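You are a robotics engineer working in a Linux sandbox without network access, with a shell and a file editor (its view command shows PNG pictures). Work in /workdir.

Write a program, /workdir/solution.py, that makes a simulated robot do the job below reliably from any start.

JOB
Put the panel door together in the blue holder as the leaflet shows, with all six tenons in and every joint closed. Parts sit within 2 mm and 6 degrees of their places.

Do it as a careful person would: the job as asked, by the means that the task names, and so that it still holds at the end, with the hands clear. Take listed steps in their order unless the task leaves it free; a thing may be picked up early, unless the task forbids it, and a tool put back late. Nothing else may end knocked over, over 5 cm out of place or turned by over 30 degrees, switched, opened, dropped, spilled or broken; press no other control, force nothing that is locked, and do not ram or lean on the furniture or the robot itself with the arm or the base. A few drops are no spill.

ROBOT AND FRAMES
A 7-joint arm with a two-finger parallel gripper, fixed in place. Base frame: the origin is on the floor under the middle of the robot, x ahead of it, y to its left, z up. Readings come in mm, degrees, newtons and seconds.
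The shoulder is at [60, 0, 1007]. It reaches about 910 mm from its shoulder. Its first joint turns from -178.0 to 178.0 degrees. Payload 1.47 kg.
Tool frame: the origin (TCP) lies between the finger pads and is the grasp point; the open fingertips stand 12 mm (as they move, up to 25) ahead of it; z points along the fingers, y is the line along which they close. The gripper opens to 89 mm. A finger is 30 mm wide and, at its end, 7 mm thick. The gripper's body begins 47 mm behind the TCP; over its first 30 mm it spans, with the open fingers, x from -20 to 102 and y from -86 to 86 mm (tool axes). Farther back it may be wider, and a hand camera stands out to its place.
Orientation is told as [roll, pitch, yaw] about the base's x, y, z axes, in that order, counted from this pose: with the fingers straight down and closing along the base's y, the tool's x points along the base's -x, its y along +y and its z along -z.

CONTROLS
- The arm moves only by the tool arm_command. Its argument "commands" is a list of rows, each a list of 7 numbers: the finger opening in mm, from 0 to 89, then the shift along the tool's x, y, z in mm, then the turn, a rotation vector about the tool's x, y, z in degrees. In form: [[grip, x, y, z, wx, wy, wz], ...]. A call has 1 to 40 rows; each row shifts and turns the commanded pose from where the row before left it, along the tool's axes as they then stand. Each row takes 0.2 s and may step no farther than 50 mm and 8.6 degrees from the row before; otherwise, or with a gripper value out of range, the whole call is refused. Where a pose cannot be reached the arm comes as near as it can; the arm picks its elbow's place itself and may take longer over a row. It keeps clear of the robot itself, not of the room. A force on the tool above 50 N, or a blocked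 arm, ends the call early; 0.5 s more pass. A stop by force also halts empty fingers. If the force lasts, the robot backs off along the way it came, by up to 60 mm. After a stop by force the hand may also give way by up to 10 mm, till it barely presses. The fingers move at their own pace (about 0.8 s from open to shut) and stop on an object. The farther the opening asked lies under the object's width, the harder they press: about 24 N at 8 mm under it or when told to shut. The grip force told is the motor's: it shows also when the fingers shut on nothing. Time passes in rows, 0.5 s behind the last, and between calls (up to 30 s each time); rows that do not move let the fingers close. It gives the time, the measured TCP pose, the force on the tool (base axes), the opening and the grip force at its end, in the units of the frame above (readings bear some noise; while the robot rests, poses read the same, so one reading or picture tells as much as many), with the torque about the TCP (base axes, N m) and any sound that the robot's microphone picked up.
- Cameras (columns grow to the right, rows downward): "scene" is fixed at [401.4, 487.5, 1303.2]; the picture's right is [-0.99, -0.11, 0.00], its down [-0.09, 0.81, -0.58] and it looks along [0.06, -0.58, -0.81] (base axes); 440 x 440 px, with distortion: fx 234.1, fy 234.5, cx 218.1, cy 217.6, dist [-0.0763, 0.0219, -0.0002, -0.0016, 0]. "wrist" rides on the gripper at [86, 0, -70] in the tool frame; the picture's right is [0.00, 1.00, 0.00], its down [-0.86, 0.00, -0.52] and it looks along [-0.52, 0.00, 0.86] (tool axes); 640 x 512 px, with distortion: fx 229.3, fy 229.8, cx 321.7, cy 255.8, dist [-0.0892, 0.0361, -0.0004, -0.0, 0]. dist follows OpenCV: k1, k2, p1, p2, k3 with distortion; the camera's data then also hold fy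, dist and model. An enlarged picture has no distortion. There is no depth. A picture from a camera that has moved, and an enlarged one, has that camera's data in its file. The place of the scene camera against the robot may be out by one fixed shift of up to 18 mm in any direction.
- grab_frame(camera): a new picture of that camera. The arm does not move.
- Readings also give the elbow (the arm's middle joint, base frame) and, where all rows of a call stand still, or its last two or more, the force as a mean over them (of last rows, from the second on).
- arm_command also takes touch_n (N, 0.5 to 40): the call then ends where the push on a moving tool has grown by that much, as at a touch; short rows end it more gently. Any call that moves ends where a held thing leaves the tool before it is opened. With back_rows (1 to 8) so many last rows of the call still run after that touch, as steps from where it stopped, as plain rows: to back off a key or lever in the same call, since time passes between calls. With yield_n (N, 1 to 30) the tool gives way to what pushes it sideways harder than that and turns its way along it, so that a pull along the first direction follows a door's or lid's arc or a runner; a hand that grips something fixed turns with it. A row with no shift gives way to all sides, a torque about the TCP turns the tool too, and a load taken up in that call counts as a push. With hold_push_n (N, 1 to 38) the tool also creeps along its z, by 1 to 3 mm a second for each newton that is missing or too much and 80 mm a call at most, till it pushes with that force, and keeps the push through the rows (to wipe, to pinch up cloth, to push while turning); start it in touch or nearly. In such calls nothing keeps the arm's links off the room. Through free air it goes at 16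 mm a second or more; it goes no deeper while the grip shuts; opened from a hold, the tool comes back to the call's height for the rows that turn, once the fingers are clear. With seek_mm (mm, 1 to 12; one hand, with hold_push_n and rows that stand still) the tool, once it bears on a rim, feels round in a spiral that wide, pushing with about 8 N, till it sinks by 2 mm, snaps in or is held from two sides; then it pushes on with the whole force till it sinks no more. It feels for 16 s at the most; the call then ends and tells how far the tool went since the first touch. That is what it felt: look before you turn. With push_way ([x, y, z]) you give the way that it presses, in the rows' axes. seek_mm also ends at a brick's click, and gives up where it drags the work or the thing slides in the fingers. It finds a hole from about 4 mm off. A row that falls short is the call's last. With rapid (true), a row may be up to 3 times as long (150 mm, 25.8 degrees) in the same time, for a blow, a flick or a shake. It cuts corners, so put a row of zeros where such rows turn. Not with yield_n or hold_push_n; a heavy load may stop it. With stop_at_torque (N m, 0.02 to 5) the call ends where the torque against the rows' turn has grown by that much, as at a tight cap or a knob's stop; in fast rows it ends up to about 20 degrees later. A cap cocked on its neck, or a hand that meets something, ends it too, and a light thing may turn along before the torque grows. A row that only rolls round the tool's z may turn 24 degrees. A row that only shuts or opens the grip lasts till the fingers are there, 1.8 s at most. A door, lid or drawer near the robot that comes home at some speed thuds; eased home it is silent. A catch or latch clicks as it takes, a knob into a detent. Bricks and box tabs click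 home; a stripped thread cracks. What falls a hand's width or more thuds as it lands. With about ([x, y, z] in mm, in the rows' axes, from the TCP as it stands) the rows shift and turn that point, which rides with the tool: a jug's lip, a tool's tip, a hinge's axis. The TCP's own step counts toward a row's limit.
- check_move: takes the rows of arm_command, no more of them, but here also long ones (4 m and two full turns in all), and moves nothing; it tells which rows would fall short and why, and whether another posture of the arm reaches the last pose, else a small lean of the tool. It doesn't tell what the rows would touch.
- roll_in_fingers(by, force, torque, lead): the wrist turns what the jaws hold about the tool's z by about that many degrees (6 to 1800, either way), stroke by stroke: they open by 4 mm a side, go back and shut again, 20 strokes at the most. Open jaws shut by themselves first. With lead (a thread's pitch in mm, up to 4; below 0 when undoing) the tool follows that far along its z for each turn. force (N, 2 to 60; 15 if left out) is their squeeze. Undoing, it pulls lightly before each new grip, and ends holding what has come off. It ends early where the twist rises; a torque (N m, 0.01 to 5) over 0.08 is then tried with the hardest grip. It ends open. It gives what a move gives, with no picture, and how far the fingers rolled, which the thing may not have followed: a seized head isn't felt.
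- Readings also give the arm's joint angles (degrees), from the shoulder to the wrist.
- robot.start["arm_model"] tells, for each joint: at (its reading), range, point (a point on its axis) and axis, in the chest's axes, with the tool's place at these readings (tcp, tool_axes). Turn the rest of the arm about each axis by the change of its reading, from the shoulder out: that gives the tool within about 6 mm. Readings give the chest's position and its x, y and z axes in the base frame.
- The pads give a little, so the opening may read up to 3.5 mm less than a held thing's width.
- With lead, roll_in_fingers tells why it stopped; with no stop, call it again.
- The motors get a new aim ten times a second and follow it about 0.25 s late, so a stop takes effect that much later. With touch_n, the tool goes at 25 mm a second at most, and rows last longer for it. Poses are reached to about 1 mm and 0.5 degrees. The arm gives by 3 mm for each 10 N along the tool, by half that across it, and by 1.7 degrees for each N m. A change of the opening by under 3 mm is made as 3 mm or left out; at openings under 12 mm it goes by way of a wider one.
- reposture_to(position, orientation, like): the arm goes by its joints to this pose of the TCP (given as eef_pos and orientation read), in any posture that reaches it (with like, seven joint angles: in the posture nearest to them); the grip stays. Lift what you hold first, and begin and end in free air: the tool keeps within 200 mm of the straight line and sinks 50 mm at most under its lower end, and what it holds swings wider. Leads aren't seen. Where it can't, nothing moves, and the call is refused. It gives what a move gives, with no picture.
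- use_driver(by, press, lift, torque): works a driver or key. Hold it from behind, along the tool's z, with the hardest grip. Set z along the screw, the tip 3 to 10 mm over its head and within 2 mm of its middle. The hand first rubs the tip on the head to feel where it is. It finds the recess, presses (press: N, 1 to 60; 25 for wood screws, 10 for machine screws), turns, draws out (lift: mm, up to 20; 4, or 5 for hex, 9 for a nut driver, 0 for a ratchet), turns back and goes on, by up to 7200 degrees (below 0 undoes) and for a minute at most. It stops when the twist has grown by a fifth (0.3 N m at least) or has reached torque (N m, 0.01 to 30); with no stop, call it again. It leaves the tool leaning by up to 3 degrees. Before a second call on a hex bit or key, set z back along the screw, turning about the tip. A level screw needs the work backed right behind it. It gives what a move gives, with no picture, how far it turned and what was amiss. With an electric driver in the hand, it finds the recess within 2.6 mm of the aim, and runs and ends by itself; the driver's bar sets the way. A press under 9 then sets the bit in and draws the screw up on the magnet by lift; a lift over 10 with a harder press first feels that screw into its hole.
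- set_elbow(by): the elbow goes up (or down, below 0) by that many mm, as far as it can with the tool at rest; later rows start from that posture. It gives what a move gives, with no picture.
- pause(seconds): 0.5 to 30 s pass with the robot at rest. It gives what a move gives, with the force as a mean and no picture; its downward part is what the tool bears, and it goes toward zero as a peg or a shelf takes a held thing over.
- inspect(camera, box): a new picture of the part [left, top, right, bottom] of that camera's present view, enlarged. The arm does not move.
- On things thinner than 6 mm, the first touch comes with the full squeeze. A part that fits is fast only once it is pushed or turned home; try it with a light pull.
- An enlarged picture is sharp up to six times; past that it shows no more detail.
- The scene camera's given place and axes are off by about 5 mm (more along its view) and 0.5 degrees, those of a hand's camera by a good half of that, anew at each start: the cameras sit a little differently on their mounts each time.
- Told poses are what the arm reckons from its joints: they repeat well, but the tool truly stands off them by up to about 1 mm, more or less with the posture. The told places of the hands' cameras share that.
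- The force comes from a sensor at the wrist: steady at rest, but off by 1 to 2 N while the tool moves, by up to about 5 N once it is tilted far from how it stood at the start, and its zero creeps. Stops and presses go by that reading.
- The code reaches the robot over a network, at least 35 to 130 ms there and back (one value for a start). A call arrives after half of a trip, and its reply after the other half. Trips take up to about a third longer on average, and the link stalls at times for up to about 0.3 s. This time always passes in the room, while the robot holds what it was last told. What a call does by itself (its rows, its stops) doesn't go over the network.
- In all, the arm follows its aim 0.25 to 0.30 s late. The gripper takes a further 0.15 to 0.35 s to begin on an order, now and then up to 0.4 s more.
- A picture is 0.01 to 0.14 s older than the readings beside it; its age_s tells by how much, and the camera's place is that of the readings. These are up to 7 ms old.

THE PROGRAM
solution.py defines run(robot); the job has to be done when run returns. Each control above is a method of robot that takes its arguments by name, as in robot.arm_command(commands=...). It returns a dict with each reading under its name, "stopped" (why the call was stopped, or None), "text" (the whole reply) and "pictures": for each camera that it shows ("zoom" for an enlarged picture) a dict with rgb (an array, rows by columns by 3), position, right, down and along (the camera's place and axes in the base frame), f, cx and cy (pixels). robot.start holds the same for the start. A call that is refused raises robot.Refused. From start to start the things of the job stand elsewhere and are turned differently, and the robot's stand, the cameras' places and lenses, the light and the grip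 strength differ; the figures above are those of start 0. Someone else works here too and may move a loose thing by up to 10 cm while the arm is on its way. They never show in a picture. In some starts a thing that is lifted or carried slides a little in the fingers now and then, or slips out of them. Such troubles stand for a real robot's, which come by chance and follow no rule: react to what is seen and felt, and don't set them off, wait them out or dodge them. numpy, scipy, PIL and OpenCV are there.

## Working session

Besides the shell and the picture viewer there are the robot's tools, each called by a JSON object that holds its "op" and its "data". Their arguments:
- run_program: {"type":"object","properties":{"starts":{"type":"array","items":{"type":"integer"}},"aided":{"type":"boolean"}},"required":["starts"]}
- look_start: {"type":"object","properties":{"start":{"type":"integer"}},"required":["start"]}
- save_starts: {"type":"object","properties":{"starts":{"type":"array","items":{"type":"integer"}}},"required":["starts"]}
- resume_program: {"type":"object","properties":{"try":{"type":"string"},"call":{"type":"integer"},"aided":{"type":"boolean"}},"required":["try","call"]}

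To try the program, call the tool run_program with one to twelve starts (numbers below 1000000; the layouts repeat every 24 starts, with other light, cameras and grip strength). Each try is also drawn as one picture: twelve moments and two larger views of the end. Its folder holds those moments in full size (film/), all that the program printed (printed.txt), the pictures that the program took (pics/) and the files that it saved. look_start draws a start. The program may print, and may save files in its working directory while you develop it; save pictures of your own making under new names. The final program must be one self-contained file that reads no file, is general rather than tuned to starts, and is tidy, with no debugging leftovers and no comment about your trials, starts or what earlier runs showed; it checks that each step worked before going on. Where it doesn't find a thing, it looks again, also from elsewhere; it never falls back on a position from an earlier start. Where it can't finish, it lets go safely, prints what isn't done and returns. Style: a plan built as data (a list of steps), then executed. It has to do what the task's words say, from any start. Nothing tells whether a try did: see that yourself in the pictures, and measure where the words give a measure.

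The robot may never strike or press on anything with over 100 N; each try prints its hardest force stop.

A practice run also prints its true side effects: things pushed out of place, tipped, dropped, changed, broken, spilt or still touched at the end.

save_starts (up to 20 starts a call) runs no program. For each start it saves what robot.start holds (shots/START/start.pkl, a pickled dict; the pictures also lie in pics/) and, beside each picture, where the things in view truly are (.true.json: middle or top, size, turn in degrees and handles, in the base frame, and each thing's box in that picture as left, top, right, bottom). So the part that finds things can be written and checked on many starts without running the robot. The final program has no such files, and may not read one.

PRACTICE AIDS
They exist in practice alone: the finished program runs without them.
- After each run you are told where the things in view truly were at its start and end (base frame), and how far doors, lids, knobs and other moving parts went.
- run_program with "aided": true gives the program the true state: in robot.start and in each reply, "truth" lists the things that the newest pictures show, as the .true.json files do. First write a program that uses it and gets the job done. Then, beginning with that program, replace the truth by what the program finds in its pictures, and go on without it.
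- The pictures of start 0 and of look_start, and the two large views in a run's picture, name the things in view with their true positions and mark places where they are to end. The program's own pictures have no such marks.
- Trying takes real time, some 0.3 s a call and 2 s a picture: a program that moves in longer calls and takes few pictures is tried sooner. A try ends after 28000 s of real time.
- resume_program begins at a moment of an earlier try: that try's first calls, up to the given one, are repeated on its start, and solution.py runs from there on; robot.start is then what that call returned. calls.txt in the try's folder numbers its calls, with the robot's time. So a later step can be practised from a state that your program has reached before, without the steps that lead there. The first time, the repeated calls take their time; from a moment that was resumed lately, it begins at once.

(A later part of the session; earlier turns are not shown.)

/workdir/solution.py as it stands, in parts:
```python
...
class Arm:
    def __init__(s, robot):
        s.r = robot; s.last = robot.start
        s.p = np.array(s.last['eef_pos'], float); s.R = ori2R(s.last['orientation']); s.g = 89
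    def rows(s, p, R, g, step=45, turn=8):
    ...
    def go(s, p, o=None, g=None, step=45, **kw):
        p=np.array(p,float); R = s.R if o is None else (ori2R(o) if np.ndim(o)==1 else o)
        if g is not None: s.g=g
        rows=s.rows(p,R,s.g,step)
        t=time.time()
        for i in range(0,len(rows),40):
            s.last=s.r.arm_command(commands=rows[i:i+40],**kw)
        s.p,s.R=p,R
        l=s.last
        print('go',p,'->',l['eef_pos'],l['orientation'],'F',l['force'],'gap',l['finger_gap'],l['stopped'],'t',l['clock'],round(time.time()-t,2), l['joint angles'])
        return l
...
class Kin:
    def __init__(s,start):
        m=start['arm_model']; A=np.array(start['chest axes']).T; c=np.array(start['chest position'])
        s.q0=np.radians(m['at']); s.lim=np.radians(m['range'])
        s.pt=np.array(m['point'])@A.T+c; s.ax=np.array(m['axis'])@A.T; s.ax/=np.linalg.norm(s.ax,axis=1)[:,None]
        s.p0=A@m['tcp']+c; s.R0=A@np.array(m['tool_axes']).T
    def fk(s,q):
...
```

View /workdir/pics/a.png

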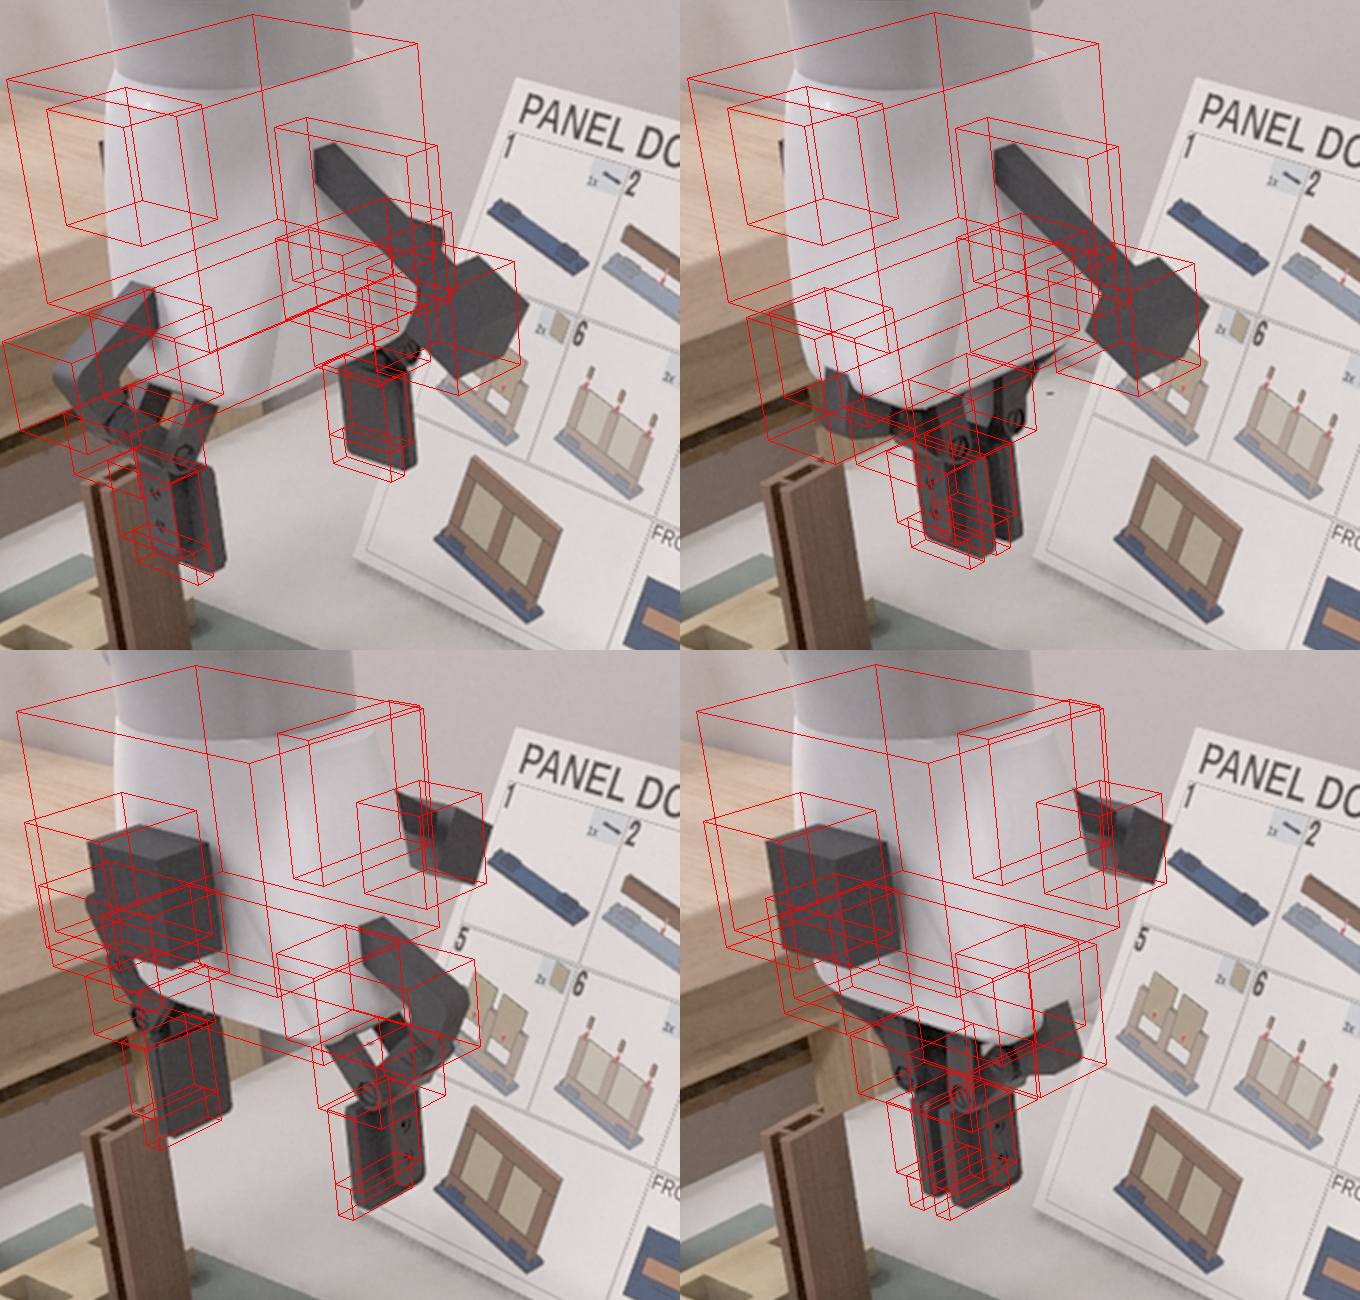

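```bash
cd /workdir; cat > dev/p1_geom.py <<'E'
"""Assembles a frame-and-panel door in its holder, in the order of the leaflet.

Every part is found with the wrist camera by fitting its edges, and is measured
again in the fingers before it is joined. Lengths are in mm, angles in degrees,
and poses are 4x4 matrices. In a part's own frame x runs along the door, y
through it and z upwards.
"""
import itertools
from dataclasses import dataclass

import cv2
import numpy as np
from scipy import ndimage
from scipy.spatial.transform import Rotation


class Setback(Exception):
    """A step did not work out; it may be tried again."""


# ---------------------------------------------------------------- geometry

X, Y, Z = np.eye(3)
CORNERS = np.array(list(itertools.product((-1, 1), repeat=3)), float)


def frame(axes=None, origin=(0, 0, 0)):
    pose = np.eye(4)
    if axes is not None:
        pose[:3, :3] = axes
    pose[:3, 3] = origin
    return pose


def shift(*offset):
    return frame(None, np.ravel(offset))


def spin(rotation_vector):
    return frame(cv2.Rodrigues(np.radians(np.array(rotation_vector, float)))[0])


def nudge(change):
    """The pose for three shifts followed by a rotation vector."""
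    return shift(change[:3]) @ spin(change[3:6])


def inverse(pose):
    return frame(pose[:3, :3].T, -pose[:3, :3].T @ pose[:3, 3])


def difference(first, second):
    """The nudge, in the first pose's axes, that leads to the second."""
    step = inverse(first) @ second
    return np.r_[step[:3, 3], Rotation.from_matrix(step[:3, :3]).as_rotvec(degrees=True)]


def distance(first, second):
    """How far two poses lie apart, in mm and in degrees."""
    step = difference(first, second)
    return np.linalg.norm(step[:3]), np.linalg.norm(step[3:])


def carry(pose, points):
    return np.asarray(points, float) @ pose[:3, :3].T + pose[:3, 3]


def unit(vectors):
    return vectors / np.maximum(np.linalg.norm(vectors, axis=-1, keepdims=True), 1e-9)


def wrap(angle):
    return (angle + 180) % 360 - 180


def heading(vector):
    return np.degrees(np.arctan2(vector[1], vector[0]))


def angle_between(first, second):
    return np.degrees(np.arccos(np.clip(unit(first) @ unit(second), -1, 1)))


class Boxes:
    """A solid made of boxes."""

    def __init__(self, poses=(), halves=()):
        self.poses = np.reshape(poses, (-1, 4, 4))
        self.halves = np.reshape(halves, (-1, 3))

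    @classmethod
    def spanning(cls, *spans):
        """Boxes from spans (x0, x1, y0, y1, z0, z1)."""
        spans = np.array(spans, float).reshape(-1, 3, 2)
        return cls([shift(middle) for middle in spans.mean(2)], np.ptp(spans, axis=2) / 2)

    def __add__(self, other):
        return Boxes(np.concatenate([self.poses, other.poses]),
                     np.concatenate([self.halves, other.halves]))

    def at(self, *poses):
        return Boxes(np.concatenate([pose @ self.poses for pose in poses]),
                     np.tile(self.halves, (len(poses), 1)))

    def grown(self, margin):
        return Boxes(self.poses, np.maximum(self.halves + margin, 0.01))

    def corners(self):
        local = CORNERS * self.halves[:, None]
        return (local @ self.poses[:, :3, :3].transpose(0, 2, 1)
                + self.poses[:, None, :3, 3]).reshape(-1, 3)

    def clearance(self, other, enough=40.0):
        """A lower bound of the gap to other boxes; negative where they overlap."""
        apart = other.poses[None, :, :3, 3] - self.poses[:, None, :3, 3]
        own, their = ((np.abs(b.poses[:, :3, :3]) @ b.halves[..., None])[..., 0]
                      for b in (self, other))
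        i, j = np.nonzero((np.abs(apart) - own[:, None] - their[None]).max(2) < enough)
        if not len(i):
            return enough
        a = self.poses[i, :3, :3].transpose(0, 2, 1)
        b = other.poses[j, :3, :3].transpose(0, 2, 1)
        axes = np.concatenate([a, b, unit(np.cross(a[:, :, None], b[:, None])).reshape(-1, 9, 3)], 1)
        reach = (np.abs(axes @ a.transpose(0, 2, 1)) @ self.halves[i, :, None]
                 + np.abs(axes @ b.transpose(0, 2, 1)) @ other.halves[j, :, None])
        gaps = (np.abs(axes @ apart[i, j, :, None]) - reach)[..., 0]
        gaps[np.linalg.norm(axes, axis=2) < 0.5] = -np.inf
        return min(enough, gaps.max(1).min())

    def contain(self, points):
        inside = np.zeros(len(points), bool)
        for pose, half in zip(self.poses, self.halves):
            inside |= (np.abs(carry(inverse(pose), points)) <= half).all(1)
        return inside

    def hide(self, points, eye):
        """Which points cannot be seen from the eye."""
        hidden = np.zeros(len(points), bool)
        for pose, half in zip(self.poses, self.halves):
            start = (eye - pose[:3, 3]) @ pose[:3, :3]
            ray = (points - eye) @ pose[:3, :3] + 1e-9
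            near, far = (-half - start) / ray, (half - start) / ray
            enter, leave = np.minimum(near, far).max(1), np.maximum(near, far).min(1)
            hidden |= (enter < leave) & (enter < 1) & (leave > 0)
        return hidden


E
cat > dev/p2_arm.py <<'E'
# ---------------------------------------------------------------- arm and hand

TOOL_DOWN = frame(np.diag([-1.0, 1.0, -1.0]))
WIDE_OPEN = 89.0
CAMERA_PLACE = np.array([86.0, 0.0, -70.0])
HAND_BODY = Boxes.spanning(
    (-20, 20, -50, 50, -77, -47), (-36, 36, -50, 50, -150, -77), (-64, -30, -16, 16, -125, -80),
    (-46, 46, -46, 46, -290, -150))
HAND_CAMERA = Boxes.spanning((72, 106, -15, 15, -100, -64), (30, 85, -7, 7, -135, -85))


def fingertip(opening):
    """How far the fingertips stand ahead of the TCP; they swing on 55 mm links."""
    return np.sqrt(55.0 ** 2 - (opening / 2 - 8.9) ** 2) - 29.8


def finger_boxes(opening):
    pad, tip = opening / 2, fingertip(opening)
    finger = [(15, pad, pad + 7, tip - 12, tip), (15, pad, pad + 12, tip - 37, tip - 12),
              (16, pad, pad + 26, tip - 60, tip - 37), (14, 20, max(pad + 42, 56), -80, tip - 52)]
    return Boxes.spanning(*[(-x, x, side * y0, side * y1, z0, z1)
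                            for x, y0, y1, z0, z1 in finger for side in (1, -1)])


def hand_boxes(opening):
    return finger_boxes(opening) + HAND_BODY + HAND_CAMERA


def tool_pose(place, yaw, lean=(0, 0)):
    """The tool turned about the vertical, then leant by a horizontal rotation vector."""
    return shift(place) @ spin([*lean, 0]) @ spin(Z * yaw) @ TOOL_DOWN


def yaw_and_lean(pose):
    lean = unit(np.cross(-Z, pose[:3, 2])) * angle_between(-Z, pose[:3, 2])
    return heading((spin(-lean) @ pose @ TOOL_DOWN)[:3, 0]), lean[:2]


def straight(start, end, step=40.0, turn=7.5):
    """Evenly spaced poses after the start, up to the end."""
    change = difference(start, end)
    count = int(max(np.linalg.norm(change[:3]) / step, np.linalg.norm(change[3:]) / turn)) + 1
    return [start @ nudge(change * (i + 1) / count) for i in range(count)]


class Kinematics:
    """What the arm can reach, from the model that the robot tells."""

    def __init__(self, start):
        model = start["arm_model"]
        chest = frame(np.transpose(start["chest axes"]), start["chest position"])
        self.rest = np.array(model["at"])
        self.limits = np.array(model["range"])
        self.points = carry(chest, model["point"])
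        self.axes = unit(np.array(model["axis"]) @ chest[:3, :3].T)
        self.tool = chest @ frame(np.transpose(model["tool_axes"]), model["tcp"])
        self.shoulder, elbow, wrist = self.points[[1, 3, 5]]
        self.span = np.linalg.norm(elbow - self.shoulder) + np.linalg.norm(wrist - elbow)
        wrist = carry(inverse(self.tool), wrist)
        self.wrist_back, self.wrist_aside = -wrist[2], np.linalg.norm(wrist[:2])

    def bearing(self, place):
        return heading(place[:2] - self.shoulder[:2])

    def twist(self, pose):
        """The tool's yaw, counted from where its camera faces away from the robot."""
        return wrap(yaw_and_lean(pose)[0] - self.bearing(pose[:3, 3]) - 180)

    def wrist(self, pose):
        hub = carry(pose, -Z * self.wrist_back)
        inward = self.shoulder - hub
        return hub + unit(inward - pose[:3, 2] * (inward @ pose[:3, 2])) * self.wrist_aside

    def spare_reach(self, pose):
        length = np.linalg.norm(self.wrist(pose) - self.shoulder)
        return min(self.span - length, length - 170)

    def forearm(self, pose):
        """A box around the wrist and the near half of the forearm."""
        wrist = self.wrist(pose)
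        along = unit(self.shoulder + Z * 100 - wrist)
        across = unit(np.cross(Z, along))
        axes = np.c_[along, across, np.cross(along, across)]
        return Boxes(frame(axes, wrist + along * 70), (120, 70, 52))

    def forward(self, joints):
        chain, points, axes = np.eye(4), [], []
        for point, axis, angle in zip(self.points, self.axes, joints - self.rest):
            points.append(carry(chain, point))
            axes.append(chain[:3, :3] @ axis)
            chain = chain @ shift(point) @ spin(axis * angle) @ shift(-point)
        return chain @ self.tool, np.array(points), np.array(axes)

    def elbow_up(self, pose):
        """Joint angles that reach the pose with the elbow on top."""
        joints = np.array([self.bearing(pose[:3, 3]), 20, 0, 90, 0, 70, -self.twist(pose)], float)
        for _ in range(60):
            tool, points, axes = self.forward(joints)
            error = difference(tool, pose).reshape(2, 3) @ tool[:3, :3].T
            error = np.r_[np.degrees(error[0] / 300), error[1]]
            jacobian = np.r_[np.cross(axes, tool[:3, 3] - points).T / 300, axes.T]
            solver = jacobian.T @ np.linalg.inv(jacobian @ jacobian.T + 1e-4 * np.eye(6))
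            upright = np.eye(7)[2] * -0.3 * joints[2]
            step = solver @ error + (np.eye(7) - solver @ jacobian) @ upright
            joints = np.clip(joints + step / max(1, np.abs(step).max() / 20), *self.limits.T)
        return joints

    def sweep(self, start, end):
        """Poses that lead round the robot, turning the way that the wrist allows."""
        def coordinates(pose):
            place = pose[:3, 3]
            return np.r_[np.linalg.norm(place[:2] - self.shoulder[:2]), self.bearing(place), place[2],
                         self.twist(pose), yaw_and_lean(pose)[1]]

        def pose_at(radius, bearing, height, twist, *lean):
            place = self.shoulder * (1, 1, 0) + carry(spin(Z * bearing), (radius, 0, height))
            return tool_pose(place, twist + bearing + 180, lean)

        first = coordinates(start)
        change = coordinates(end) - first
        length = np.linalg.norm([change[0], np.radians(change[1]) * first[0], change[2]])
        turn = np.linalg.norm([change[1] + change[3], *change[4:]])
        count = int(max(length / 35, turn / 7)) + 1
        return [pose_at(*first + change * (i + 1) / count) for i in range(count - 1)] + [end]


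class Arm:
    """The robot's controls, in base-frame poses."""

    def __init__(self, robot):
        self.robot = robot
        self.kinematics = Kinematics(robot.start)
        self.note(robot.start)
        self.aim = self.tool
        self.opening = min(self.gap, WIDE_OPEN)

    def note(self, reply):
        turn = Rotation.from_euler("xyz", reply["orientation"], degrees=True)
        self.tool = frame(turn.as_matrix(), reply["eef_pos"]) @ TOOL_DOWN
        self.force = np.array(reply["force"])
        self.gap = reply["finger_gap"]
        self.joints = np.array(reply["joint angles"])
        self.stopped = reply["stopped"]

    def follow(self, poses, **options):
        """Moves through the poses; returns False if the robot ended the move early."""
        path = [self.aim]
        for pose in poses:
            path += straight(path[-1], pose, 48, 8.4)
        for first in range(0, len(path) - 1, 40):
            leg = path[first:first + 41]
            rows = [[float(self.opening), *difference(a, b).tolist()] for a, b in zip(leg, leg[1:])]
            self.note(self.robot.arm_command(commands=rows, **options))
            self.aim = leg[-1]
            if self.stopped or distance(self.aim, self.tool)[0] > 12:
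                self.aim = self.tool
                return False
        return True

    def move(self, pose, step=40.0, **options):
        return self.follow(straight(self.aim, pose, step), **options)

    def resync(self):
        """In free air the tool stands at its aim, so the reckoning may be corrected."""
        error = difference(self.aim, self.tool)
        far_off = np.linalg.norm(error[:3]) > 2 or np.linalg.norm(error[3:]) > 0.8
        self.aim = self.aim @ nudge(error * (1.0 if far_off else 0.3))

    def set_fingers(self, opening):
        self.opening = float(np.clip(opening, 0, WIDE_OPEN))
        self.follow([self.aim] * 2)

    def rest(self):
        self.note(self.robot.pause(seconds=0.5))

    def reposture(self, pose):
        angles = Rotation.from_matrix((pose @ TOOL_DOWN)[:3, :3]).as_euler("xyz", degrees=True)
        self.note(self.robot.reposture_to(position=pose[:3, 3].tolist(), orientation=angles.tolist(),
                                          like=self.kinematics.elbow_up(pose).tolist()))
        self.aim = pose if distance(pose, self.tool)[0] < 3 else self.tool


E
cat dev/p1_geom.py dev/p2_arm.py > solution.py; cat >> solution.py <<'E'
import pickle
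def run(robot):
    a=Arm(robot); k=a.kinematics; out=[]
    a.move(shift(0,0,1090-a.tool[2,3])@a.aim)
    def lean(b,t): return (spin(Z*b)[:3,:3]@(-Y*t))[:2]
    a.reposture(tool_pose((470,60,1090),187,lean(7,15)))
    def look(p,yaw,t,box=None):
        P=tool_pose(p,yaw,lean(k.bearing(np.array(p)) if box else yaw-180,t))
        while k.spare_reach(P)<20: P=shift(-unit(P[:3,3]*[1,1,0])*10)@P
        a.follow(k.sweep(a.aim,P)+[P])
        g=robot.inspect(camera='wrist',box=box) if box else robot.grab_frame(camera='wrist')
        out.append((g['pictures']['zoom' if box else 'wrist'],a.tool,a.joints,g.get('truth')))
    look((470,60,1090),187,15)
    tr={t['name']:t for t in out[0][3]}
    b=np.array(tr['door holder']['centre'])-[60,0,0]
    look([b[0]-60,b[1]-220,1040],175,18)
    look([b[0]-50,b[1]+30,1060],180,28)
    look([b[0]-10,b[1]+230,1060],180,35)
    look([b[0]-70,b[1]+400,1060],195,30)
    look([b[0]-190,b[1]+300,1060],195,15)
    look([b[0]+20,b[1]-30,960],270,0,[120,0,520,320])
    look([b[0]+20,b[1]+30,960],90,0,[120,0,520,320])
    out.append((robot.inspect(camera='wrist',box=[190,210,450,418])['pictures']['zoom'],a.tool,a.joints,None))
    pickle.dump(out,open('survey.pkl','wb'))
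E
```

```text
(no output)
```

{"op": "run_program", "data": {"starts": [0,1,2,3,4,5,6,7,8,9,10,11], "aided": true}}

```text
start 0: the program ran to its end; ended at 26 s after 19 calls; force stops 0; side effects: none; picture: runs/010_start0/film.png
truly, at the start (base frame, mm): door stile middle [605.0, 71.0, 769.0], turned 103.0 degrees; door stile middle [535.0, 80.0, 769.0], turned -90.0 degrees; end rail middle [783.0, 205.0, 811.0], turned -77.0 degrees; middle rail middle [733.0, 318.0, 811.0], turned -34.0 degrees; end rail middle [746.0, 457.0, 811.0], turned -11.0 degrees; loose tenon middle [520.0, 415.0, 767.0], turned -90.0 degrees; loose tenon middle [520.0, 365.0, 767.0], turned -90.0 degrees; loose tenon middle [520.0, 315.0, 767.0], turned -90.0 degrees; loose tenon middle [575.0, 415.0, 767.0], turned -90.0 degrees; loose tenon middle [575.0, 365.0, 767.0], turned -90.0 degrees; loose tenon middle [575.0, 315.0, 767.0], turned -90.0 degrees; door panel middle [582.0, -220.0, 818.0], turned -90.0 degrees; door panel middle [682.0, -220.0, 818.0], turned -90.0 degrees
truly, at the end (base frame, mm): door stile middle [605.0, 71.0, 769.0], turned 103.0 degrees; door stile middle [535.0, 80.0, 769.0], turned -90.0 degrees; end rail middle [783.0, 205.0, 811.0], turned -77.0 degrees; middle rail middle [733.0, 318.0, 811.0], turned -34.0 degrees; end rail middle [746.0, 457.0, 811.0], turned -11.0 degrees; loose tenon middle [520.0, 415.0, 767.0], turned -90.0 degrees; loose tenon middle [520.0, 365.0, 767.0], turned -90.0 degrees; loose tenon middle [520.0, 315.0, 767.0], turned -90.0 degrees; loose tenon middle [575.0, 415.0, 767.0], turned -90.0 degrees; loose tenon middle [575.0, 365.0, 767.0], turned -90.0 degrees; loose tenon middle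 [575.0, 315.0, 767.0], turned -90.0 degrees; door panel middle [582.0, -220.0, 818.0], turned -90.0 degrees; door panel middle [682.0, -220.0, 818.0], turned -90.0 degrees; door holder middle [705.0, 80.0, 763.0], turned -90.0 degrees; door parts board middle [645.0, 80.0, 755.0], turned -90.0 degrees; door leaflet middle [934.0, 26.0, 873.0], turned -90.0 degrees

start 1: the program ran to its end; ended at 29 s after 19 calls; force stops 0; side effects: none; picture: runs/010_start1/film.png
truly, at the start (base frame, mm): door stile middle [610.0, 80.0, 769.0], turned -90.0 degrees; door stile middle [535.0, 80.0, 769.0], turned -90.0 degrees; end rail middle [644.0, 448.0, 811.0], turned -19.0 degrees; middle rail middle [750.0, 438.0, 811.0], turned -78.0 degrees; end rail middle [870.0, 351.0, 793.0], turned -5.0 degrees; loose tenon middle [520.0, 415.0, 767.0], turned -90.0 degrees; loose tenon middle [520.0, 365.0, 767.0], turned -90.0 degrees; loose tenon middle [520.0, 315.0, 767.0], turned -90.0 degrees; loose tenon middle [575.0, 415.0, 767.0], turned -90.0 degrees; loose tenon middle [575.0, 365.0, 767.0], turned -90.0 degrees; loose tenon middle [575.0, 315.0, 767.0], turned -90.0 degrees; door panel middle [582.0, -220.0, 818.0], turned -90.0 degrees; door panel middle [682.0, -220.0, 818.0], turned -90.0 degrees; door parts board middle [645.0, 80.0, 755.0], turned -90.0 degrees; door holder middle [705.0, 80.0, 763.0], turned -90.0 degrees
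truly, at the end (base frame, mm): door stile middle [610.0, 80.0, 769.0], turned -90.0 degrees; door stile middle [535.0, 80.0, 769.0], turned -90.0 degrees; end rail middle [644.0, 448.0, 811.0], turned -19.0 degrees; middle rail middle [750.0, 438.0, 811.0], turned -78.0 degrees; end rail middle [870.0, 351.0, 793.0], turned -5.0 degrees; loose tenon middle [520.0, 415.0, 767.0], turned -90.0 degrees; loose tenon middle [520.0, 365.0, 767.0], turned -90.0 degrees; loose tenon middle [520.0, 315.0, 767.0], turned -90.0 degrees; loose tenon middle [575.0, 415.0, 767.0], turned -90.0 degrees; loose tenon middle [575.0, 365.0, 767.0], turned -90.0 degrees; loose tenon middle [575.0, 315.0, 767.0], turned -90.0 degrees; door panel middle [582.0, -220.0, 818.0], turned -90.0 degrees; door panel middle [682.0, -220.0, 818.0], turned -90.0 degrees; door holder middle [705.0, 80.0, 763.0], turned -90.0 degrees; door parts board middle [645.0, 80.0, 755.0], turned -90.0 degrees; door leaflet middle [969.0, 131.0, 873.0], turned -96.0 degrees

start 2: the program ran to its end; ended at 27 s after 19 calls; force stops 0; side effects: none; picture: runs/010_start2/film.png
truly, at the start (base frame, mm): door stile middle [440.0, -65.0, 769.0], turned -90.0 degrees; door stile middle [385.0, -20.0, 769.0], turned -90.0 degrees; end rail middle [638.0, 6.0, 811.0], turned 88.0 degrees; middle rail middle [645.0, 218.0, 811.0], turned 13.0 degrees; end rail middle [531.0, 336.0, 811.0], turned -112.0 degrees; loose tenon middle [370.0, 315.0, 767.0], turned -90.0 degrees; loose tenon middle [370.0, 265.0, 767.0], turned -90.0 degrees; loose tenon middle [370.0, 215.0, 767.0], turned -90.0 degrees; loose tenon middle [425.0, 315.0, 767.0], turned -90.0 degrees; loose tenon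 middle [425.0, 265.0, 767.0], turned -90.0 degrees; loose tenon middle [425.0, 215.0, 767.0], turned -90.0 degrees; door panel middle [432.0, -320.0, 818.0], turned -90.0 degrees; door panel middle [532.0, -320.0, 818.0], turned -90.0 degrees; door parts board middle [495.0, -20.0, 755.0], turned -90.0 degrees; door holder middle [555.0, -20.0, 763.0], turned -90.0 degrees; door leaflet middle [793.0, 71.0, 873.0], turned -90.0 degrees
truly, at the end (base frame, mm): door stile middle [440.0, -65.0, 769.0], turned -90.0 degrees; door stile middle [385.0, -20.0, 769.0], turned -90.0 degrees; end rail middle [638.0, 6.0, 811.0], turned 88.0 degrees; middle rail middle [645.0, 218.0, 811.0], turned 13.0 degrees; end rail middle [531.0, 336.0, 811.0], turned -112.0 degrees; loose tenon middle [370.0, 315.0, 767.0], turned -90.0 degrees; loose tenon middle [370.0, 265.0, 767.0], turned -90.0 degrees; loose tenon middle [370.0, 215.0, 767.0], turned -90.0 degrees; loose tenon middle [425.0, 315.0, 767.0], turned -90.0 degrees; loose tenon middle [425.0, 265.0, 767.0], turned -90.0 degrees; loose tenon middle [425.0, 215.0, 767.0], turned -90.0 degrees; door panel middle [432.0, -320.0, 818.0], turned -90.0 degrees; door panel middle [532.0, -320.0, 818.0], turned -90.0 degrees; door holder middle [555.0, -20.0, 763.0], turned -90.0 degrees; door parts board middle [495.0, -20.0, 755.0], turned -90.0 degrees; door leaflet middle [793.0, 71.0, 873.0], turned -90.0 degrees

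start 3: the program ran to its end; ended at 27 s after 19 calls; force stops 0; side effects: none; picture: runs/010_start3/film.png
truly, at the start (base frame, mm): door stile middle [510.0, 30.0, 769.0], turned -90.0 degrees; door stile middle [435.0, 30.0, 769.0], turned -90.0 degrees; end rail middle [561.0, 450.0, 802.0], turned 127.0 degrees; middle rail middle [724.0, 386.0, 802.0], turned -87.0 degrees; end rail middle [670.0, 417.0, 811.0], turned 75.0 degrees; loose tenon middle [420.0, 365.0, 767.0], turned -90.0 degrees; loose tenon middle [420.0, 315.0, 767.0], turned -90.0 degrees; loose tenon middle [420.0, 265.0, 767.0], turned -90.0 degrees; loose tenon middle [475.0, 365.0, 767.0], turned -90.0 degrees; loose tenon middle [475.0, 315.0, 767.0], turned -90.0 degrees; loose tenon middle [475.0, 265.0, 767.0], turned -90.0 degrees; door panel middle [482.0, -270.0, 818.0], turned -90.0 degrees; door panel middle [583.0, -270.0, 818.0], turned -90.0 degrees; door holder middle [605.0, 30.0, 763.0], turned -90.0 degrees; door parts board middle [545.0, 30.0, 755.0], turned -90.0 degrees; blue t-shirt middle [612.0, -532.0, 758.0], its own corners (two of the hem, then the upper outer ends) [[462.0, -647.0, 742.0], [545.0, -521.0, 765.0], [495.0, -594.0, 746.0], [374.0, -567.0, 747.0]], the middle of its top edge [476.0, -404.0, 742.0], 25% lying open
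truly, at the end (base frame, mm): door stile middle [510.0, 30.0, 769.0], turned -90.0 degrees; door stile middle [435.0, 30.0, 769.0], turned -90.0 degrees; end rail middle [561.0, 450.0, 802.0], turned 127.0 degrees; middle rail middle [724.0, 386.0, 802.0], turned -87.0 degrees; end rail middle [670.0, 417.0, 811.0], turned 75.0 degrees; loose tenon middle [420.0, 365.0, 767.0], turned -90.0 degrees; loose tenon middle [420.0, 315.0, 767.0], turned -90.0 degrees; loose tenon middle [420.0, 265.0, 767.0], turned -90.0 degrees; loose tenon middle [475.0, 365.0, 767.0], turned -90.0 degrees; loose tenon middle [475.0, 315.0, 767.0], turned -90.0 degrees; loose tenon middle [475.0, 265.0, 767.0], turned -90.0 degrees; door panel middle [482.0, -270.0, 818.0], turned -90.0 degrees; door panel middle [583.0, -270.0, 818.0], turned -90.0 degrees; door holder middle [605.0, 30.0, 763.0], turned -90.0 degrees; door parts board middle [545.0, 30.0, 755.0], turned -90.0 degrees; door leaflet middle [838.0, -41.0, 873.0], turned -94.0 degrees

start 4: the program ran to its end; ended at 26 s after 19 calls; force stops 0; side effects: none; picture: runs/010_start4/film.png
truly, at the start (base frame, mm): door stile middle [467.0, 220.0, 769.0], turned -96.0 degrees; door stile middle [385.0, 180.0, 769.0], turned -90.0 degrees; end rail middle [338.0, 372.0, 811.0], turned 19.0 degrees; middle rail middle [639.0, 432.0, 811.0], turned -15.0 degrees; end rail middle [530.0, 401.0, 811.0], turned 65.0 degrees; loose tenon middle [370.0, 515.0, 767.0], turned -90.0 degrees; loose tenon middle [370.0, 465.0, 767.0], turned -90.0 degrees; loose tenon middle [370.0, 415.0, 767.0], turned -90.0 degrees; loose tenon middle [425.0, 515.0, 767.0], turned -90.0 degrees; loose tenon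 middle [425.0, 465.0, 767.0], turned -90.0 degrees; loose tenon middle [425.0, 415.0, 767.0], turned -90.0 degrees; door panel middle [432.0, -120.0, 818.0], turned -90.0 degrees; door panel middle [532.0, -120.0, 818.0], turned -90.0 degrees; door parts board middle [495.0, 180.0, 755.0], turned -90.0 degrees; door holder middle [555.0, 180.0, 763.0], turned -90.0 degrees
truly, at the end (base frame, mm): door stile middle [467.0, 220.0, 769.0], turned -96.0 degrees; door stile middle [385.0, 180.0, 769.0], turned -90.0 degrees; end rail middle [338.0, 372.0, 811.0], turned 19.0 degrees; middle rail middle [639.0, 432.0, 811.0], turned -15.0 degrees; end rail middle [530.0, 401.0, 811.0], turned 65.0 degrees; loose tenon middle [370.0, 515.0, 767.0], turned -90.0 degrees; loose tenon middle [370.0, 465.0, 767.0], turned -90.0 degrees; loose tenon middle [370.0, 415.0, 767.0], turned -90.0 degrees; loose tenon middle [425.0, 515.0, 767.0], turned -90.0 degrees; loose tenon middle [425.0, 465.0, 767.0], turned -90.0 degrees; loose tenon middle [425.0, 415.0, 767.0], turned -90.0 degrees; door panel middle [432.0, -120.0, 818.0], turned -90.0 degrees; door panel middle [532.0, -120.0, 818.0], turned -90.0 degrees; door holder middle [555.0, 180.0, 763.0], turned -90.0 degrees; door parts board middle [495.0, 180.0, 755.0], turned -90.0 degrees; door leaflet middle [796.0, 249.0, 873.0], turned -92.0 degrees

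start 5: the program ran to its end; ended at 26 s after 19 calls; force stops 0; side effects: none; picture: runs/010_start5/film.png
truly, at the start (base frame, mm): door stile middle [510.0, 80.0, 769.0], turned -90.0 degrees; door stile middle [435.0, 80.0, 769.0], turned -90.0 degrees; end rail middle [550.0, 325.0, 811.0], turned -175.0 degrees; middle rail middle [797.0, 430.0, 750.0], turned 104.0 degrees; end rail middle [699.0, 316.0, 811.0], turned -175.0 degrees; loose tenon middle [420.0, 415.0, 767.0], turned -90.0 degrees; loose tenon middle [420.0, 365.0, 767.0], turned -90.0 degrees; loose tenon middle [420.0, 315.0, 767.0], turned -90.0 degrees; loose tenon middle [475.0, 415.0, 767.0], turned -90.0 degrees; loose tenon middle [475.0, 365.0, 767.0], turned -90.0 degrees; loose tenon middle [475.0, 315.0, 767.0], turned -90.0 degrees; door panel middle [482.0, -220.0, 818.0], turned -90.0 degrees; door panel middle [582.0, -220.0, 818.0], turned -90.0 degrees; door parts board middle [545.0, 80.0, 755.0], turned -90.0 degrees; door holder middle [605.0, 80.0, 763.0], turned -90.0 degrees
truly, at the end (base frame, mm): door stile middle [510.0, 80.0, 769.0], turned -90.0 degrees; door stile middle [435.0, 80.0, 769.0], turned -90.0 degrees; end rail middle [550.0, 325.0, 811.0], turned -175.0 degrees; middle rail middle [797.0, 430.0, 750.0], turned 104.0 degrees; end rail middle [699.0, 316.0, 811.0], turned -175.0 degrees; loose tenon middle [420.0, 415.0, 767.0], turned -90.0 degrees; loose tenon middle [420.0, 365.0, 767.0], turned -90.0 degrees; loose tenon middle [420.0, 315.0, 767.0], turned -90.0 degrees; loose tenon middle [475.0, 415.0, 767.0], turned -90.0 degrees; loose tenon middle [475.0, 365.0, 767.0], turned -90.0 degrees; loose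 tenon middle [475.0, 315.0, 767.0], turned -90.0 degrees; door panel middle [482.0, -220.0, 818.0], turned -90.0 degrees; door panel middle [582.0, -220.0, 818.0], turned -90.0 degrees; door holder middle [605.0, 80.0, 763.0], turned -90.0 degrees; door parts board middle [545.0, 80.0, 755.0], turned -90.0 degrees; door leaflet middle [872.0, 78.0, 873.0], turned -94.0 degrees

start 6: the program ran to its end; ended at 26 s after 19 calls; force stops 0; side effects: none; picture: runs/010_start6/film.png
truly, at the start (base frame, mm): door stile middle [560.0, 30.0, 769.0], turned -90.0 degrees; door stile middle [485.0, 30.0, 769.0], turned -90.0 degrees; end rail middle [482.0, 457.0, 802.0], turned -116.0 degrees; middle rail middle [756.0, 380.0, 811.0], turned 98.0 degrees; end rail middle [832.0, 313.0, 750.0], turned 90.0 degrees; loose tenon middle [470.0, 365.0, 767.0], turned -90.0 degrees; loose tenon middle [470.0, 315.0, 767.0], turned -90.0 degrees; loose tenon middle [470.0, 265.0, 767.0], turned -90.0 degrees; loose tenon middle [525.0, 365.0, 767.0], turned -90.0 degrees; loose tenon middle [525.0, 315.0, 767.0], turned -90.0 degrees; loose tenon middle [525.0, 265.0, 767.0], turned -90.0 degrees; door panel middle [532.0, -270.0, 818.0], turned -90.0 degrees; door panel middle [632.0, -270.0, 818.0], turned -90.0 degrees; door parts board middle [595.0, 30.0, 755.0], turned -90.0 degrees; door holder middle [655.0, 30.0, 763.0], turned -90.0 degrees
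truly, at the end (base frame, mm): door stile middle [560.0, 30.0, 769.0], turned -90.0 degrees; door stile middle [485.0, 30.0, 769.0], turned -90.0 degrees; end rail middle [482.0, 457.0, 802.0], turned -116.0 degrees; middle rail middle [756.0, 380.0, 811.0], turned 98.0 degrees; end rail middle [832.0, 313.0, 750.0], turned 90.0 degrees; loose tenon middle [470.0, 365.0, 767.0], turned -90.0 degrees; loose tenon middle [470.0, 315.0, 767.0], turned -90.0 degrees; loose tenon middle [470.0, 265.0, 767.0], turned -90.0 degrees; loose tenon middle [525.0, 365.0, 767.0], turned -90.0 degrees; loose tenon middle [525.0, 315.0, 767.0], turned -90.0 degrees; loose tenon middle [525.0, 265.0, 767.0], turned -90.0 degrees; door panel middle [532.0, -270.0, 818.0], turned -90.0 degrees; door panel middle [632.0, -270.0, 818.0], turned -90.0 degrees; door holder middle [655.0, 30.0, 763.0], turned -90.0 degrees; door parts board middle [595.0, 30.0, 755.0], turned -90.0 degrees; door leaflet middle [915.0, 63.0, 873.0], turned -96.0 degrees

start 7: the program ran to its end; ended at 27 s after 19 calls; force stops 0; side effects: none; picture: runs/010_start7/film.png
truly, at the start (base frame, mm): door stile middle [560.0, 80.0, 769.0], turned -90.0 degrees; door stile middle [485.0, 80.0, 769.0], turned -90.0 degrees; end rail middle [425.0, 498.0, 802.0], turned 64.0 degrees; middle rail middle [712.0, 298.0, 811.0], turned 10.0 degrees; end rail middle [850.0, 340.0, 750.0], turned 77.0 degrees; loose tenon middle [470.0, 415.0, 767.0], turned -90.0 degrees; loose tenon middle [470.0, 365.0, 767.0], turned -90.0 degrees; loose tenon middle [470.0, 315.0, 767.0], turned -90.0 degrees; loose tenon middle [525.0, 415.0, 767.0], turned -90.0 degrees; loose tenon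 middle [525.0, 365.0, 767.0], turned -90.0 degrees; loose tenon middle [525.0, 315.0, 767.0], turned -90.0 degrees; door panel middle [532.0, -220.0, 818.0], turned -90.0 degrees; door panel middle [632.0, -220.0, 818.0], turned -90.0 degrees; door parts board middle [595.0, 80.0, 755.0], turned -90.0 degrees; door holder middle [655.0, 80.0, 763.0], turned -90.0 degrees
truly, at the end (base frame, mm): door stile middle [560.0, 80.0, 769.0], turned -90.0 degrees; door stile middle [485.0, 80.0, 769.0], turned -90.0 degrees; end rail middle [425.0, 498.0, 802.0], turned 64.0 degrees; middle rail middle [712.0, 298.0, 811.0], turned 10.0 degrees; end rail middle [850.0, 340.0, 750.0], turned 77.0 degrees; loose tenon middle [470.0, 415.0, 767.0], turned -90.0 degrees; loose tenon middle [470.0, 365.0, 767.0], turned -90.0 degrees; loose tenon middle [470.0, 315.0, 767.0], turned -90.0 degrees; loose tenon middle [525.0, 415.0, 767.0], turned -90.0 degrees; loose tenon middle [525.0, 365.0, 767.0], turned -90.0 degrees; loose tenon middle [525.0, 315.0, 767.0], turned -90.0 degrees; door panel middle [532.0, -220.0, 818.0], turned -90.0 degrees; door panel middle [632.0, -220.0, 818.0], turned -90.0 degrees; door holder middle [655.0, 80.0, 763.0], turned -90.0 degrees; door parts board middle [595.0, 80.0, 755.0], turned -90.0 degrees; door leaflet middle [877.0, 68.0, 873.0], turned -90.0 degrees

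start 8: the program ran to its end; ended at 26 s after 19 calls; force stops 0; side effects: none; picture: runs/010_start8/film.png
truly, at the start (base frame, mm): door stile middle [610.0, 80.0, 769.0], turned -90.0 degrees; door stile middle [535.0, 80.0, 769.0], turned -90.0 degrees; end rail middle [787.0, 130.0, 811.0], turned -148.0 degrees; middle rail middle [752.0, 318.0, 811.0], turned 58.0 degrees; end rail middle [738.0, 437.0, 811.0], turned 13.0 degrees; loose tenon middle [520.0, 415.0, 767.0], turned -90.0 degrees; loose tenon middle [520.0, 365.0, 767.0], turned -90.0 degrees; loose tenon middle [520.0, 315.0, 767.0], turned -90.0 degrees; loose tenon middle [575.0, 415.0, 767.0], turned -90.0 degrees; loose tenon middle [575.0, 365.0, 767.0], turned -90.0 degrees; loose tenon middle [575.0, 315.0, 767.0], turned -90.0 degrees; door panel middle [582.0, -220.0, 818.0], turned -90.0 degrees; door panel middle [682.0, -220.0, 818.0], turned -90.0 degrees; door parts board middle [645.0, 80.0, 755.0], turned -90.0 degrees
truly, at the end (base frame, mm): door stile middle [610.0, 80.0, 769.0], turned -90.0 degrees; door stile middle [535.0, 80.0, 769.0], turned -90.0 degrees; end rail middle [787.0, 130.0, 811.0], turned -148.0 degrees; middle rail middle [752.0, 318.0, 811.0], turned 58.0 degrees; end rail middle [738.0, 437.0, 811.0], turned 13.0 degrees; loose tenon middle [520.0, 415.0, 767.0], turned -90.0 degrees; loose tenon middle [520.0, 365.0, 767.0], turned -90.0 degrees; loose tenon middle [520.0, 315.0, 767.0], turned -90.0 degrees; loose tenon middle [575.0, 415.0, 767.0], turned -90.0 degrees; loose tenon middle [575.0, 365.0, 767.0], turned -90.0 degrees; loose tenon middle [575.0, 315.0, 767.0], turned -90.0 degrees; door panel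 middle [582.0, -220.0, 818.0], turned -90.0 degrees; door panel middle [682.0, -220.0, 818.0], turned -90.0 degrees; door holder middle [705.0, 80.0, 763.0], turned -90.0 degrees; door parts board middle [645.0, 80.0, 755.0], turned -90.0 degrees; door leaflet middle [949.0, 78.0, 873.0], turned -94.0 degrees

start 9: the program ran to its end; ended at 26 s after 19 calls; force stops 0; side effects: none; picture: runs/010_start9/film.png
truly, at the start (base frame, mm): door stile middle [560.0, -20.0, 769.0], turned -90.0 degrees; door stile middle [485.0, -20.0, 769.0], turned -90.0 degrees; end rail middle [590.0, 201.0, 811.0], turned -123.0 degrees; middle rail middle [687.0, 360.0, 811.0], turned 161.0 degrees; end rail middle [744.0, 333.0, 811.0], turned 78.0 degrees; loose tenon middle [470.0, 315.0, 767.0], turned -90.0 degrees; loose tenon middle [470.0, 265.0, 767.0], turned -90.0 degrees; loose tenon middle [470.0, 215.0, 767.0], turned -90.0 degrees; loose tenon middle [525.0, 315.0, 767.0], turned -90.0 degrees; loose tenon middle [525.0, 265.0, 767.0], turned -90.0 degrees; loose tenon middle [525.0, 215.0, 767.0], turned -90.0 degrees; door panel middle [532.0, -320.0, 818.0], turned -90.0 degrees; door panel middle [632.0, -320.0, 818.0], turned -90.0 degrees; door parts board middle [595.0, -20.0, 755.0], turned -90.0 degrees; door holder middle [655.0, -20.0, 763.0], turned -90.0 degrees
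truly, at the end (base frame, mm): door stile middle [560.0, -20.0, 769.0], turned -90.0 degrees; door stile middle [485.0, -20.0, 769.0], turned -90.0 degrees; end rail middle [590.0, 201.0, 811.0], turned -123.0 degrees; middle rail middle [687.0, 360.0, 811.0], turned 161.0 degrees; end rail middle [744.0, 333.0, 811.0], turned 78.0 degrees; loose tenon middle [470.0, 315.0, 767.0], turned -90.0 degrees; loose tenon middle [470.0, 265.0, 767.0], turned -90.0 degrees; loose tenon middle [470.0, 215.0, 767.0], turned -90.0 degrees; loose tenon middle [525.0, 315.0, 767.0], turned -90.0 degrees; loose tenon middle [525.0, 265.0, 767.0], turned -90.0 degrees; loose tenon middle [525.0, 215.0, 767.0], turned -90.0 degrees; door panel middle [532.0, -320.0, 818.0], turned -90.0 degrees; door panel middle [632.0, -320.0, 818.0], turned -90.0 degrees; door holder middle [655.0, -20.0, 763.0], turned -90.0 degrees; door parts board middle [595.0, -20.0, 755.0], turned -90.0 degrees; door leaflet middle [903.0, -112.0, 873.0], turned -94.0 degrees

start 10: the program ran to its end; ended at 27 s after 19 calls; force stops 0; side effects: none; picture: runs/010_start10/film.png
truly, at the start (base frame, mm): door stile middle [460.0, 130.0, 769.0], turned -90.0 degrees; door stile middle [385.0, 130.0, 769.0], turned -90.0 degrees; end rail middle [468.0, 357.0, 811.0], turned 112.0 degrees; middle rail middle [601.0, 368.0, 811.0], turned -136.0 degrees; end rail middle [630.0, 476.0, 811.0], turned 7.0 degrees; loose tenon middle [370.0, 465.0, 767.0], turned -90.0 degrees; loose tenon middle [370.0, 415.0, 767.0], turned -90.0 degrees; loose tenon middle [370.0, 365.0, 767.0], turned -90.0 degrees; loose tenon middle [425.0, 465.0, 767.0], turned -90.0 degrees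; loose tenon middle [425.0, 415.0, 767.0], turned -90.0 degrees; loose tenon middle [425.0, 365.0, 767.0], turned -90.0 degrees; door panel middle [432.0, -170.0, 818.0], turned -90.0 degrees; door panel middle [532.0, -170.0, 818.0], turned -90.0 degrees; blue t-shirt middle [562.0, -432.0, 758.0], its own corners (two of the hem, then the upper outer ends) [[412.0, -547.0, 742.0], [495.0, -421.0, 765.0], [445.0, -494.0, 746.0], [324.0, -467.0, 747.0]], the middle of its top edge [426.0, -305.0, 742.0], 25% lying open; door holder middle [555.0, 130.0, 763.0], turned -90.0 degrees; door parts board middle [495.0, 130.0, 755.0], turned -90.0 degrees
truly, at the end (base frame, mm): door stile middle [460.0, 130.0, 769.0], turned -90.0 degrees; door stile middle [385.0, 130.0, 769.0], turned -90.0 degrees; end rail middle [468.0, 357.0, 811.0], turned 112.0 degrees; middle rail middle [601.0, 368.0, 811.0], turned -136.0 degrees; end rail middle [630.0, 476.0, 811.0], turned 7.0 degrees; loose tenon middle [370.0, 465.0, 767.0], turned -90.0 degrees; loose tenon middle [370.0, 415.0, 767.0], turned -90.0 degrees; loose tenon middle [370.0, 365.0, 767.0], turned -90.0 degrees; loose tenon middle [425.0, 465.0, 767.0], turned -90.0 degrees; loose tenon middle [425.0, 415.0, 767.0], turned -90.0 degrees; loose tenon middle [425.0, 365.0, 767.0], turned -90.0 degrees; door panel middle [432.0, -170.0, 818.0], turned -90.0 degrees; door panel middle [532.0, -170.0, 818.0], turned -90.0 degrees; door holder middle [555.0, 130.0, 763.0], turned -90.0 degrees; door parts board middle [495.0, 130.0, 755.0], turned -90.0 degrees; door leaflet middle [820.0, 152.0, 873.0], turned -82.0 degrees

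start 11: the program ran to its end; ended at 26 s after 19 calls; force stops 0; side effects: none; picture: runs/010_start11/film.png
truly, at the start (base frame, mm): door stile middle [560.0, 130.0, 769.0], turned -90.0 degrees; door stile middle [485.0, 130.0, 769.0], turned -90.0 degrees; end rail middle [445.0, 317.0, 811.0], turned 116.0 degrees; middle rail middle [646.0, 492.0, 811.0], turned -133.0 degrees; end rail middle [645.0, 354.0, 811.0], turned 53.0 degrees; loose tenon middle [470.0, 465.0, 767.0], turned -90.0 degrees; loose tenon middle [470.0, 415.0, 767.0], turned -90.0 degrees; loose tenon middle [470.0, 365.0, 767.0], turned -90.0 degrees; loose tenon middle [525.0, 465.0, 767.0], turned -90.0 degrees; loose tenon middle [525.0, 415.0, 767.0], turned -90.0 degrees; loose tenon middle [525.0, 365.0, 767.0], turned -90.0 degrees; door panel middle [532.0, -170.0, 818.0], turned -90.0 degrees; door panel middle [633.0, -170.0, 818.0], turned -90.0 degrees; door parts board middle [595.0, 130.0, 755.0], turned -90.0 degrees; door holder middle [655.0, 130.0, 763.0], turned -90.0 degrees
truly, at the end (base frame, mm): door stile middle [560.0, 130.0, 769.0], turned -90.0 degrees; door stile middle [485.0, 130.0, 769.0], turned -90.0 degrees; end rail middle [445.0, 317.0, 811.0], turned 116.0 degrees; middle rail middle [646.0, 492.0, 811.0], turned -133.0 degrees; end rail middle [645.0, 354.0, 811.0], turned 53.0 degrees; loose tenon middle [470.0, 465.0, 767.0], turned -90.0 degrees; loose tenon middle [470.0, 415.0, 767.0], turned -90.0 degrees; loose tenon middle [470.0, 365.0, 767.0], turned -90.0 degrees; loose tenon middle [525.0, 465.0, 767.0], turned -90.0 degrees; loose tenon middle [525.0, 415.0, 767.0], turned -90.0 degrees; loose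 tenon middle [525.0, 365.0, 767.0], turned -90.0 degrees; door panel middle [532.0, -170.0, 818.0], turned -90.0 degrees; door panel middle [633.0, -170.0, 818.0], turned -90.0 degrees; door holder middle [655.0, 130.0, 763.0], turned -90.0 degrees; door parts board middle [595.0, 130.0, 755.0], turned -90.0 degrees; door leaflet middle [877.0, 137.0, 873.0], turned -89.0 degrees
```

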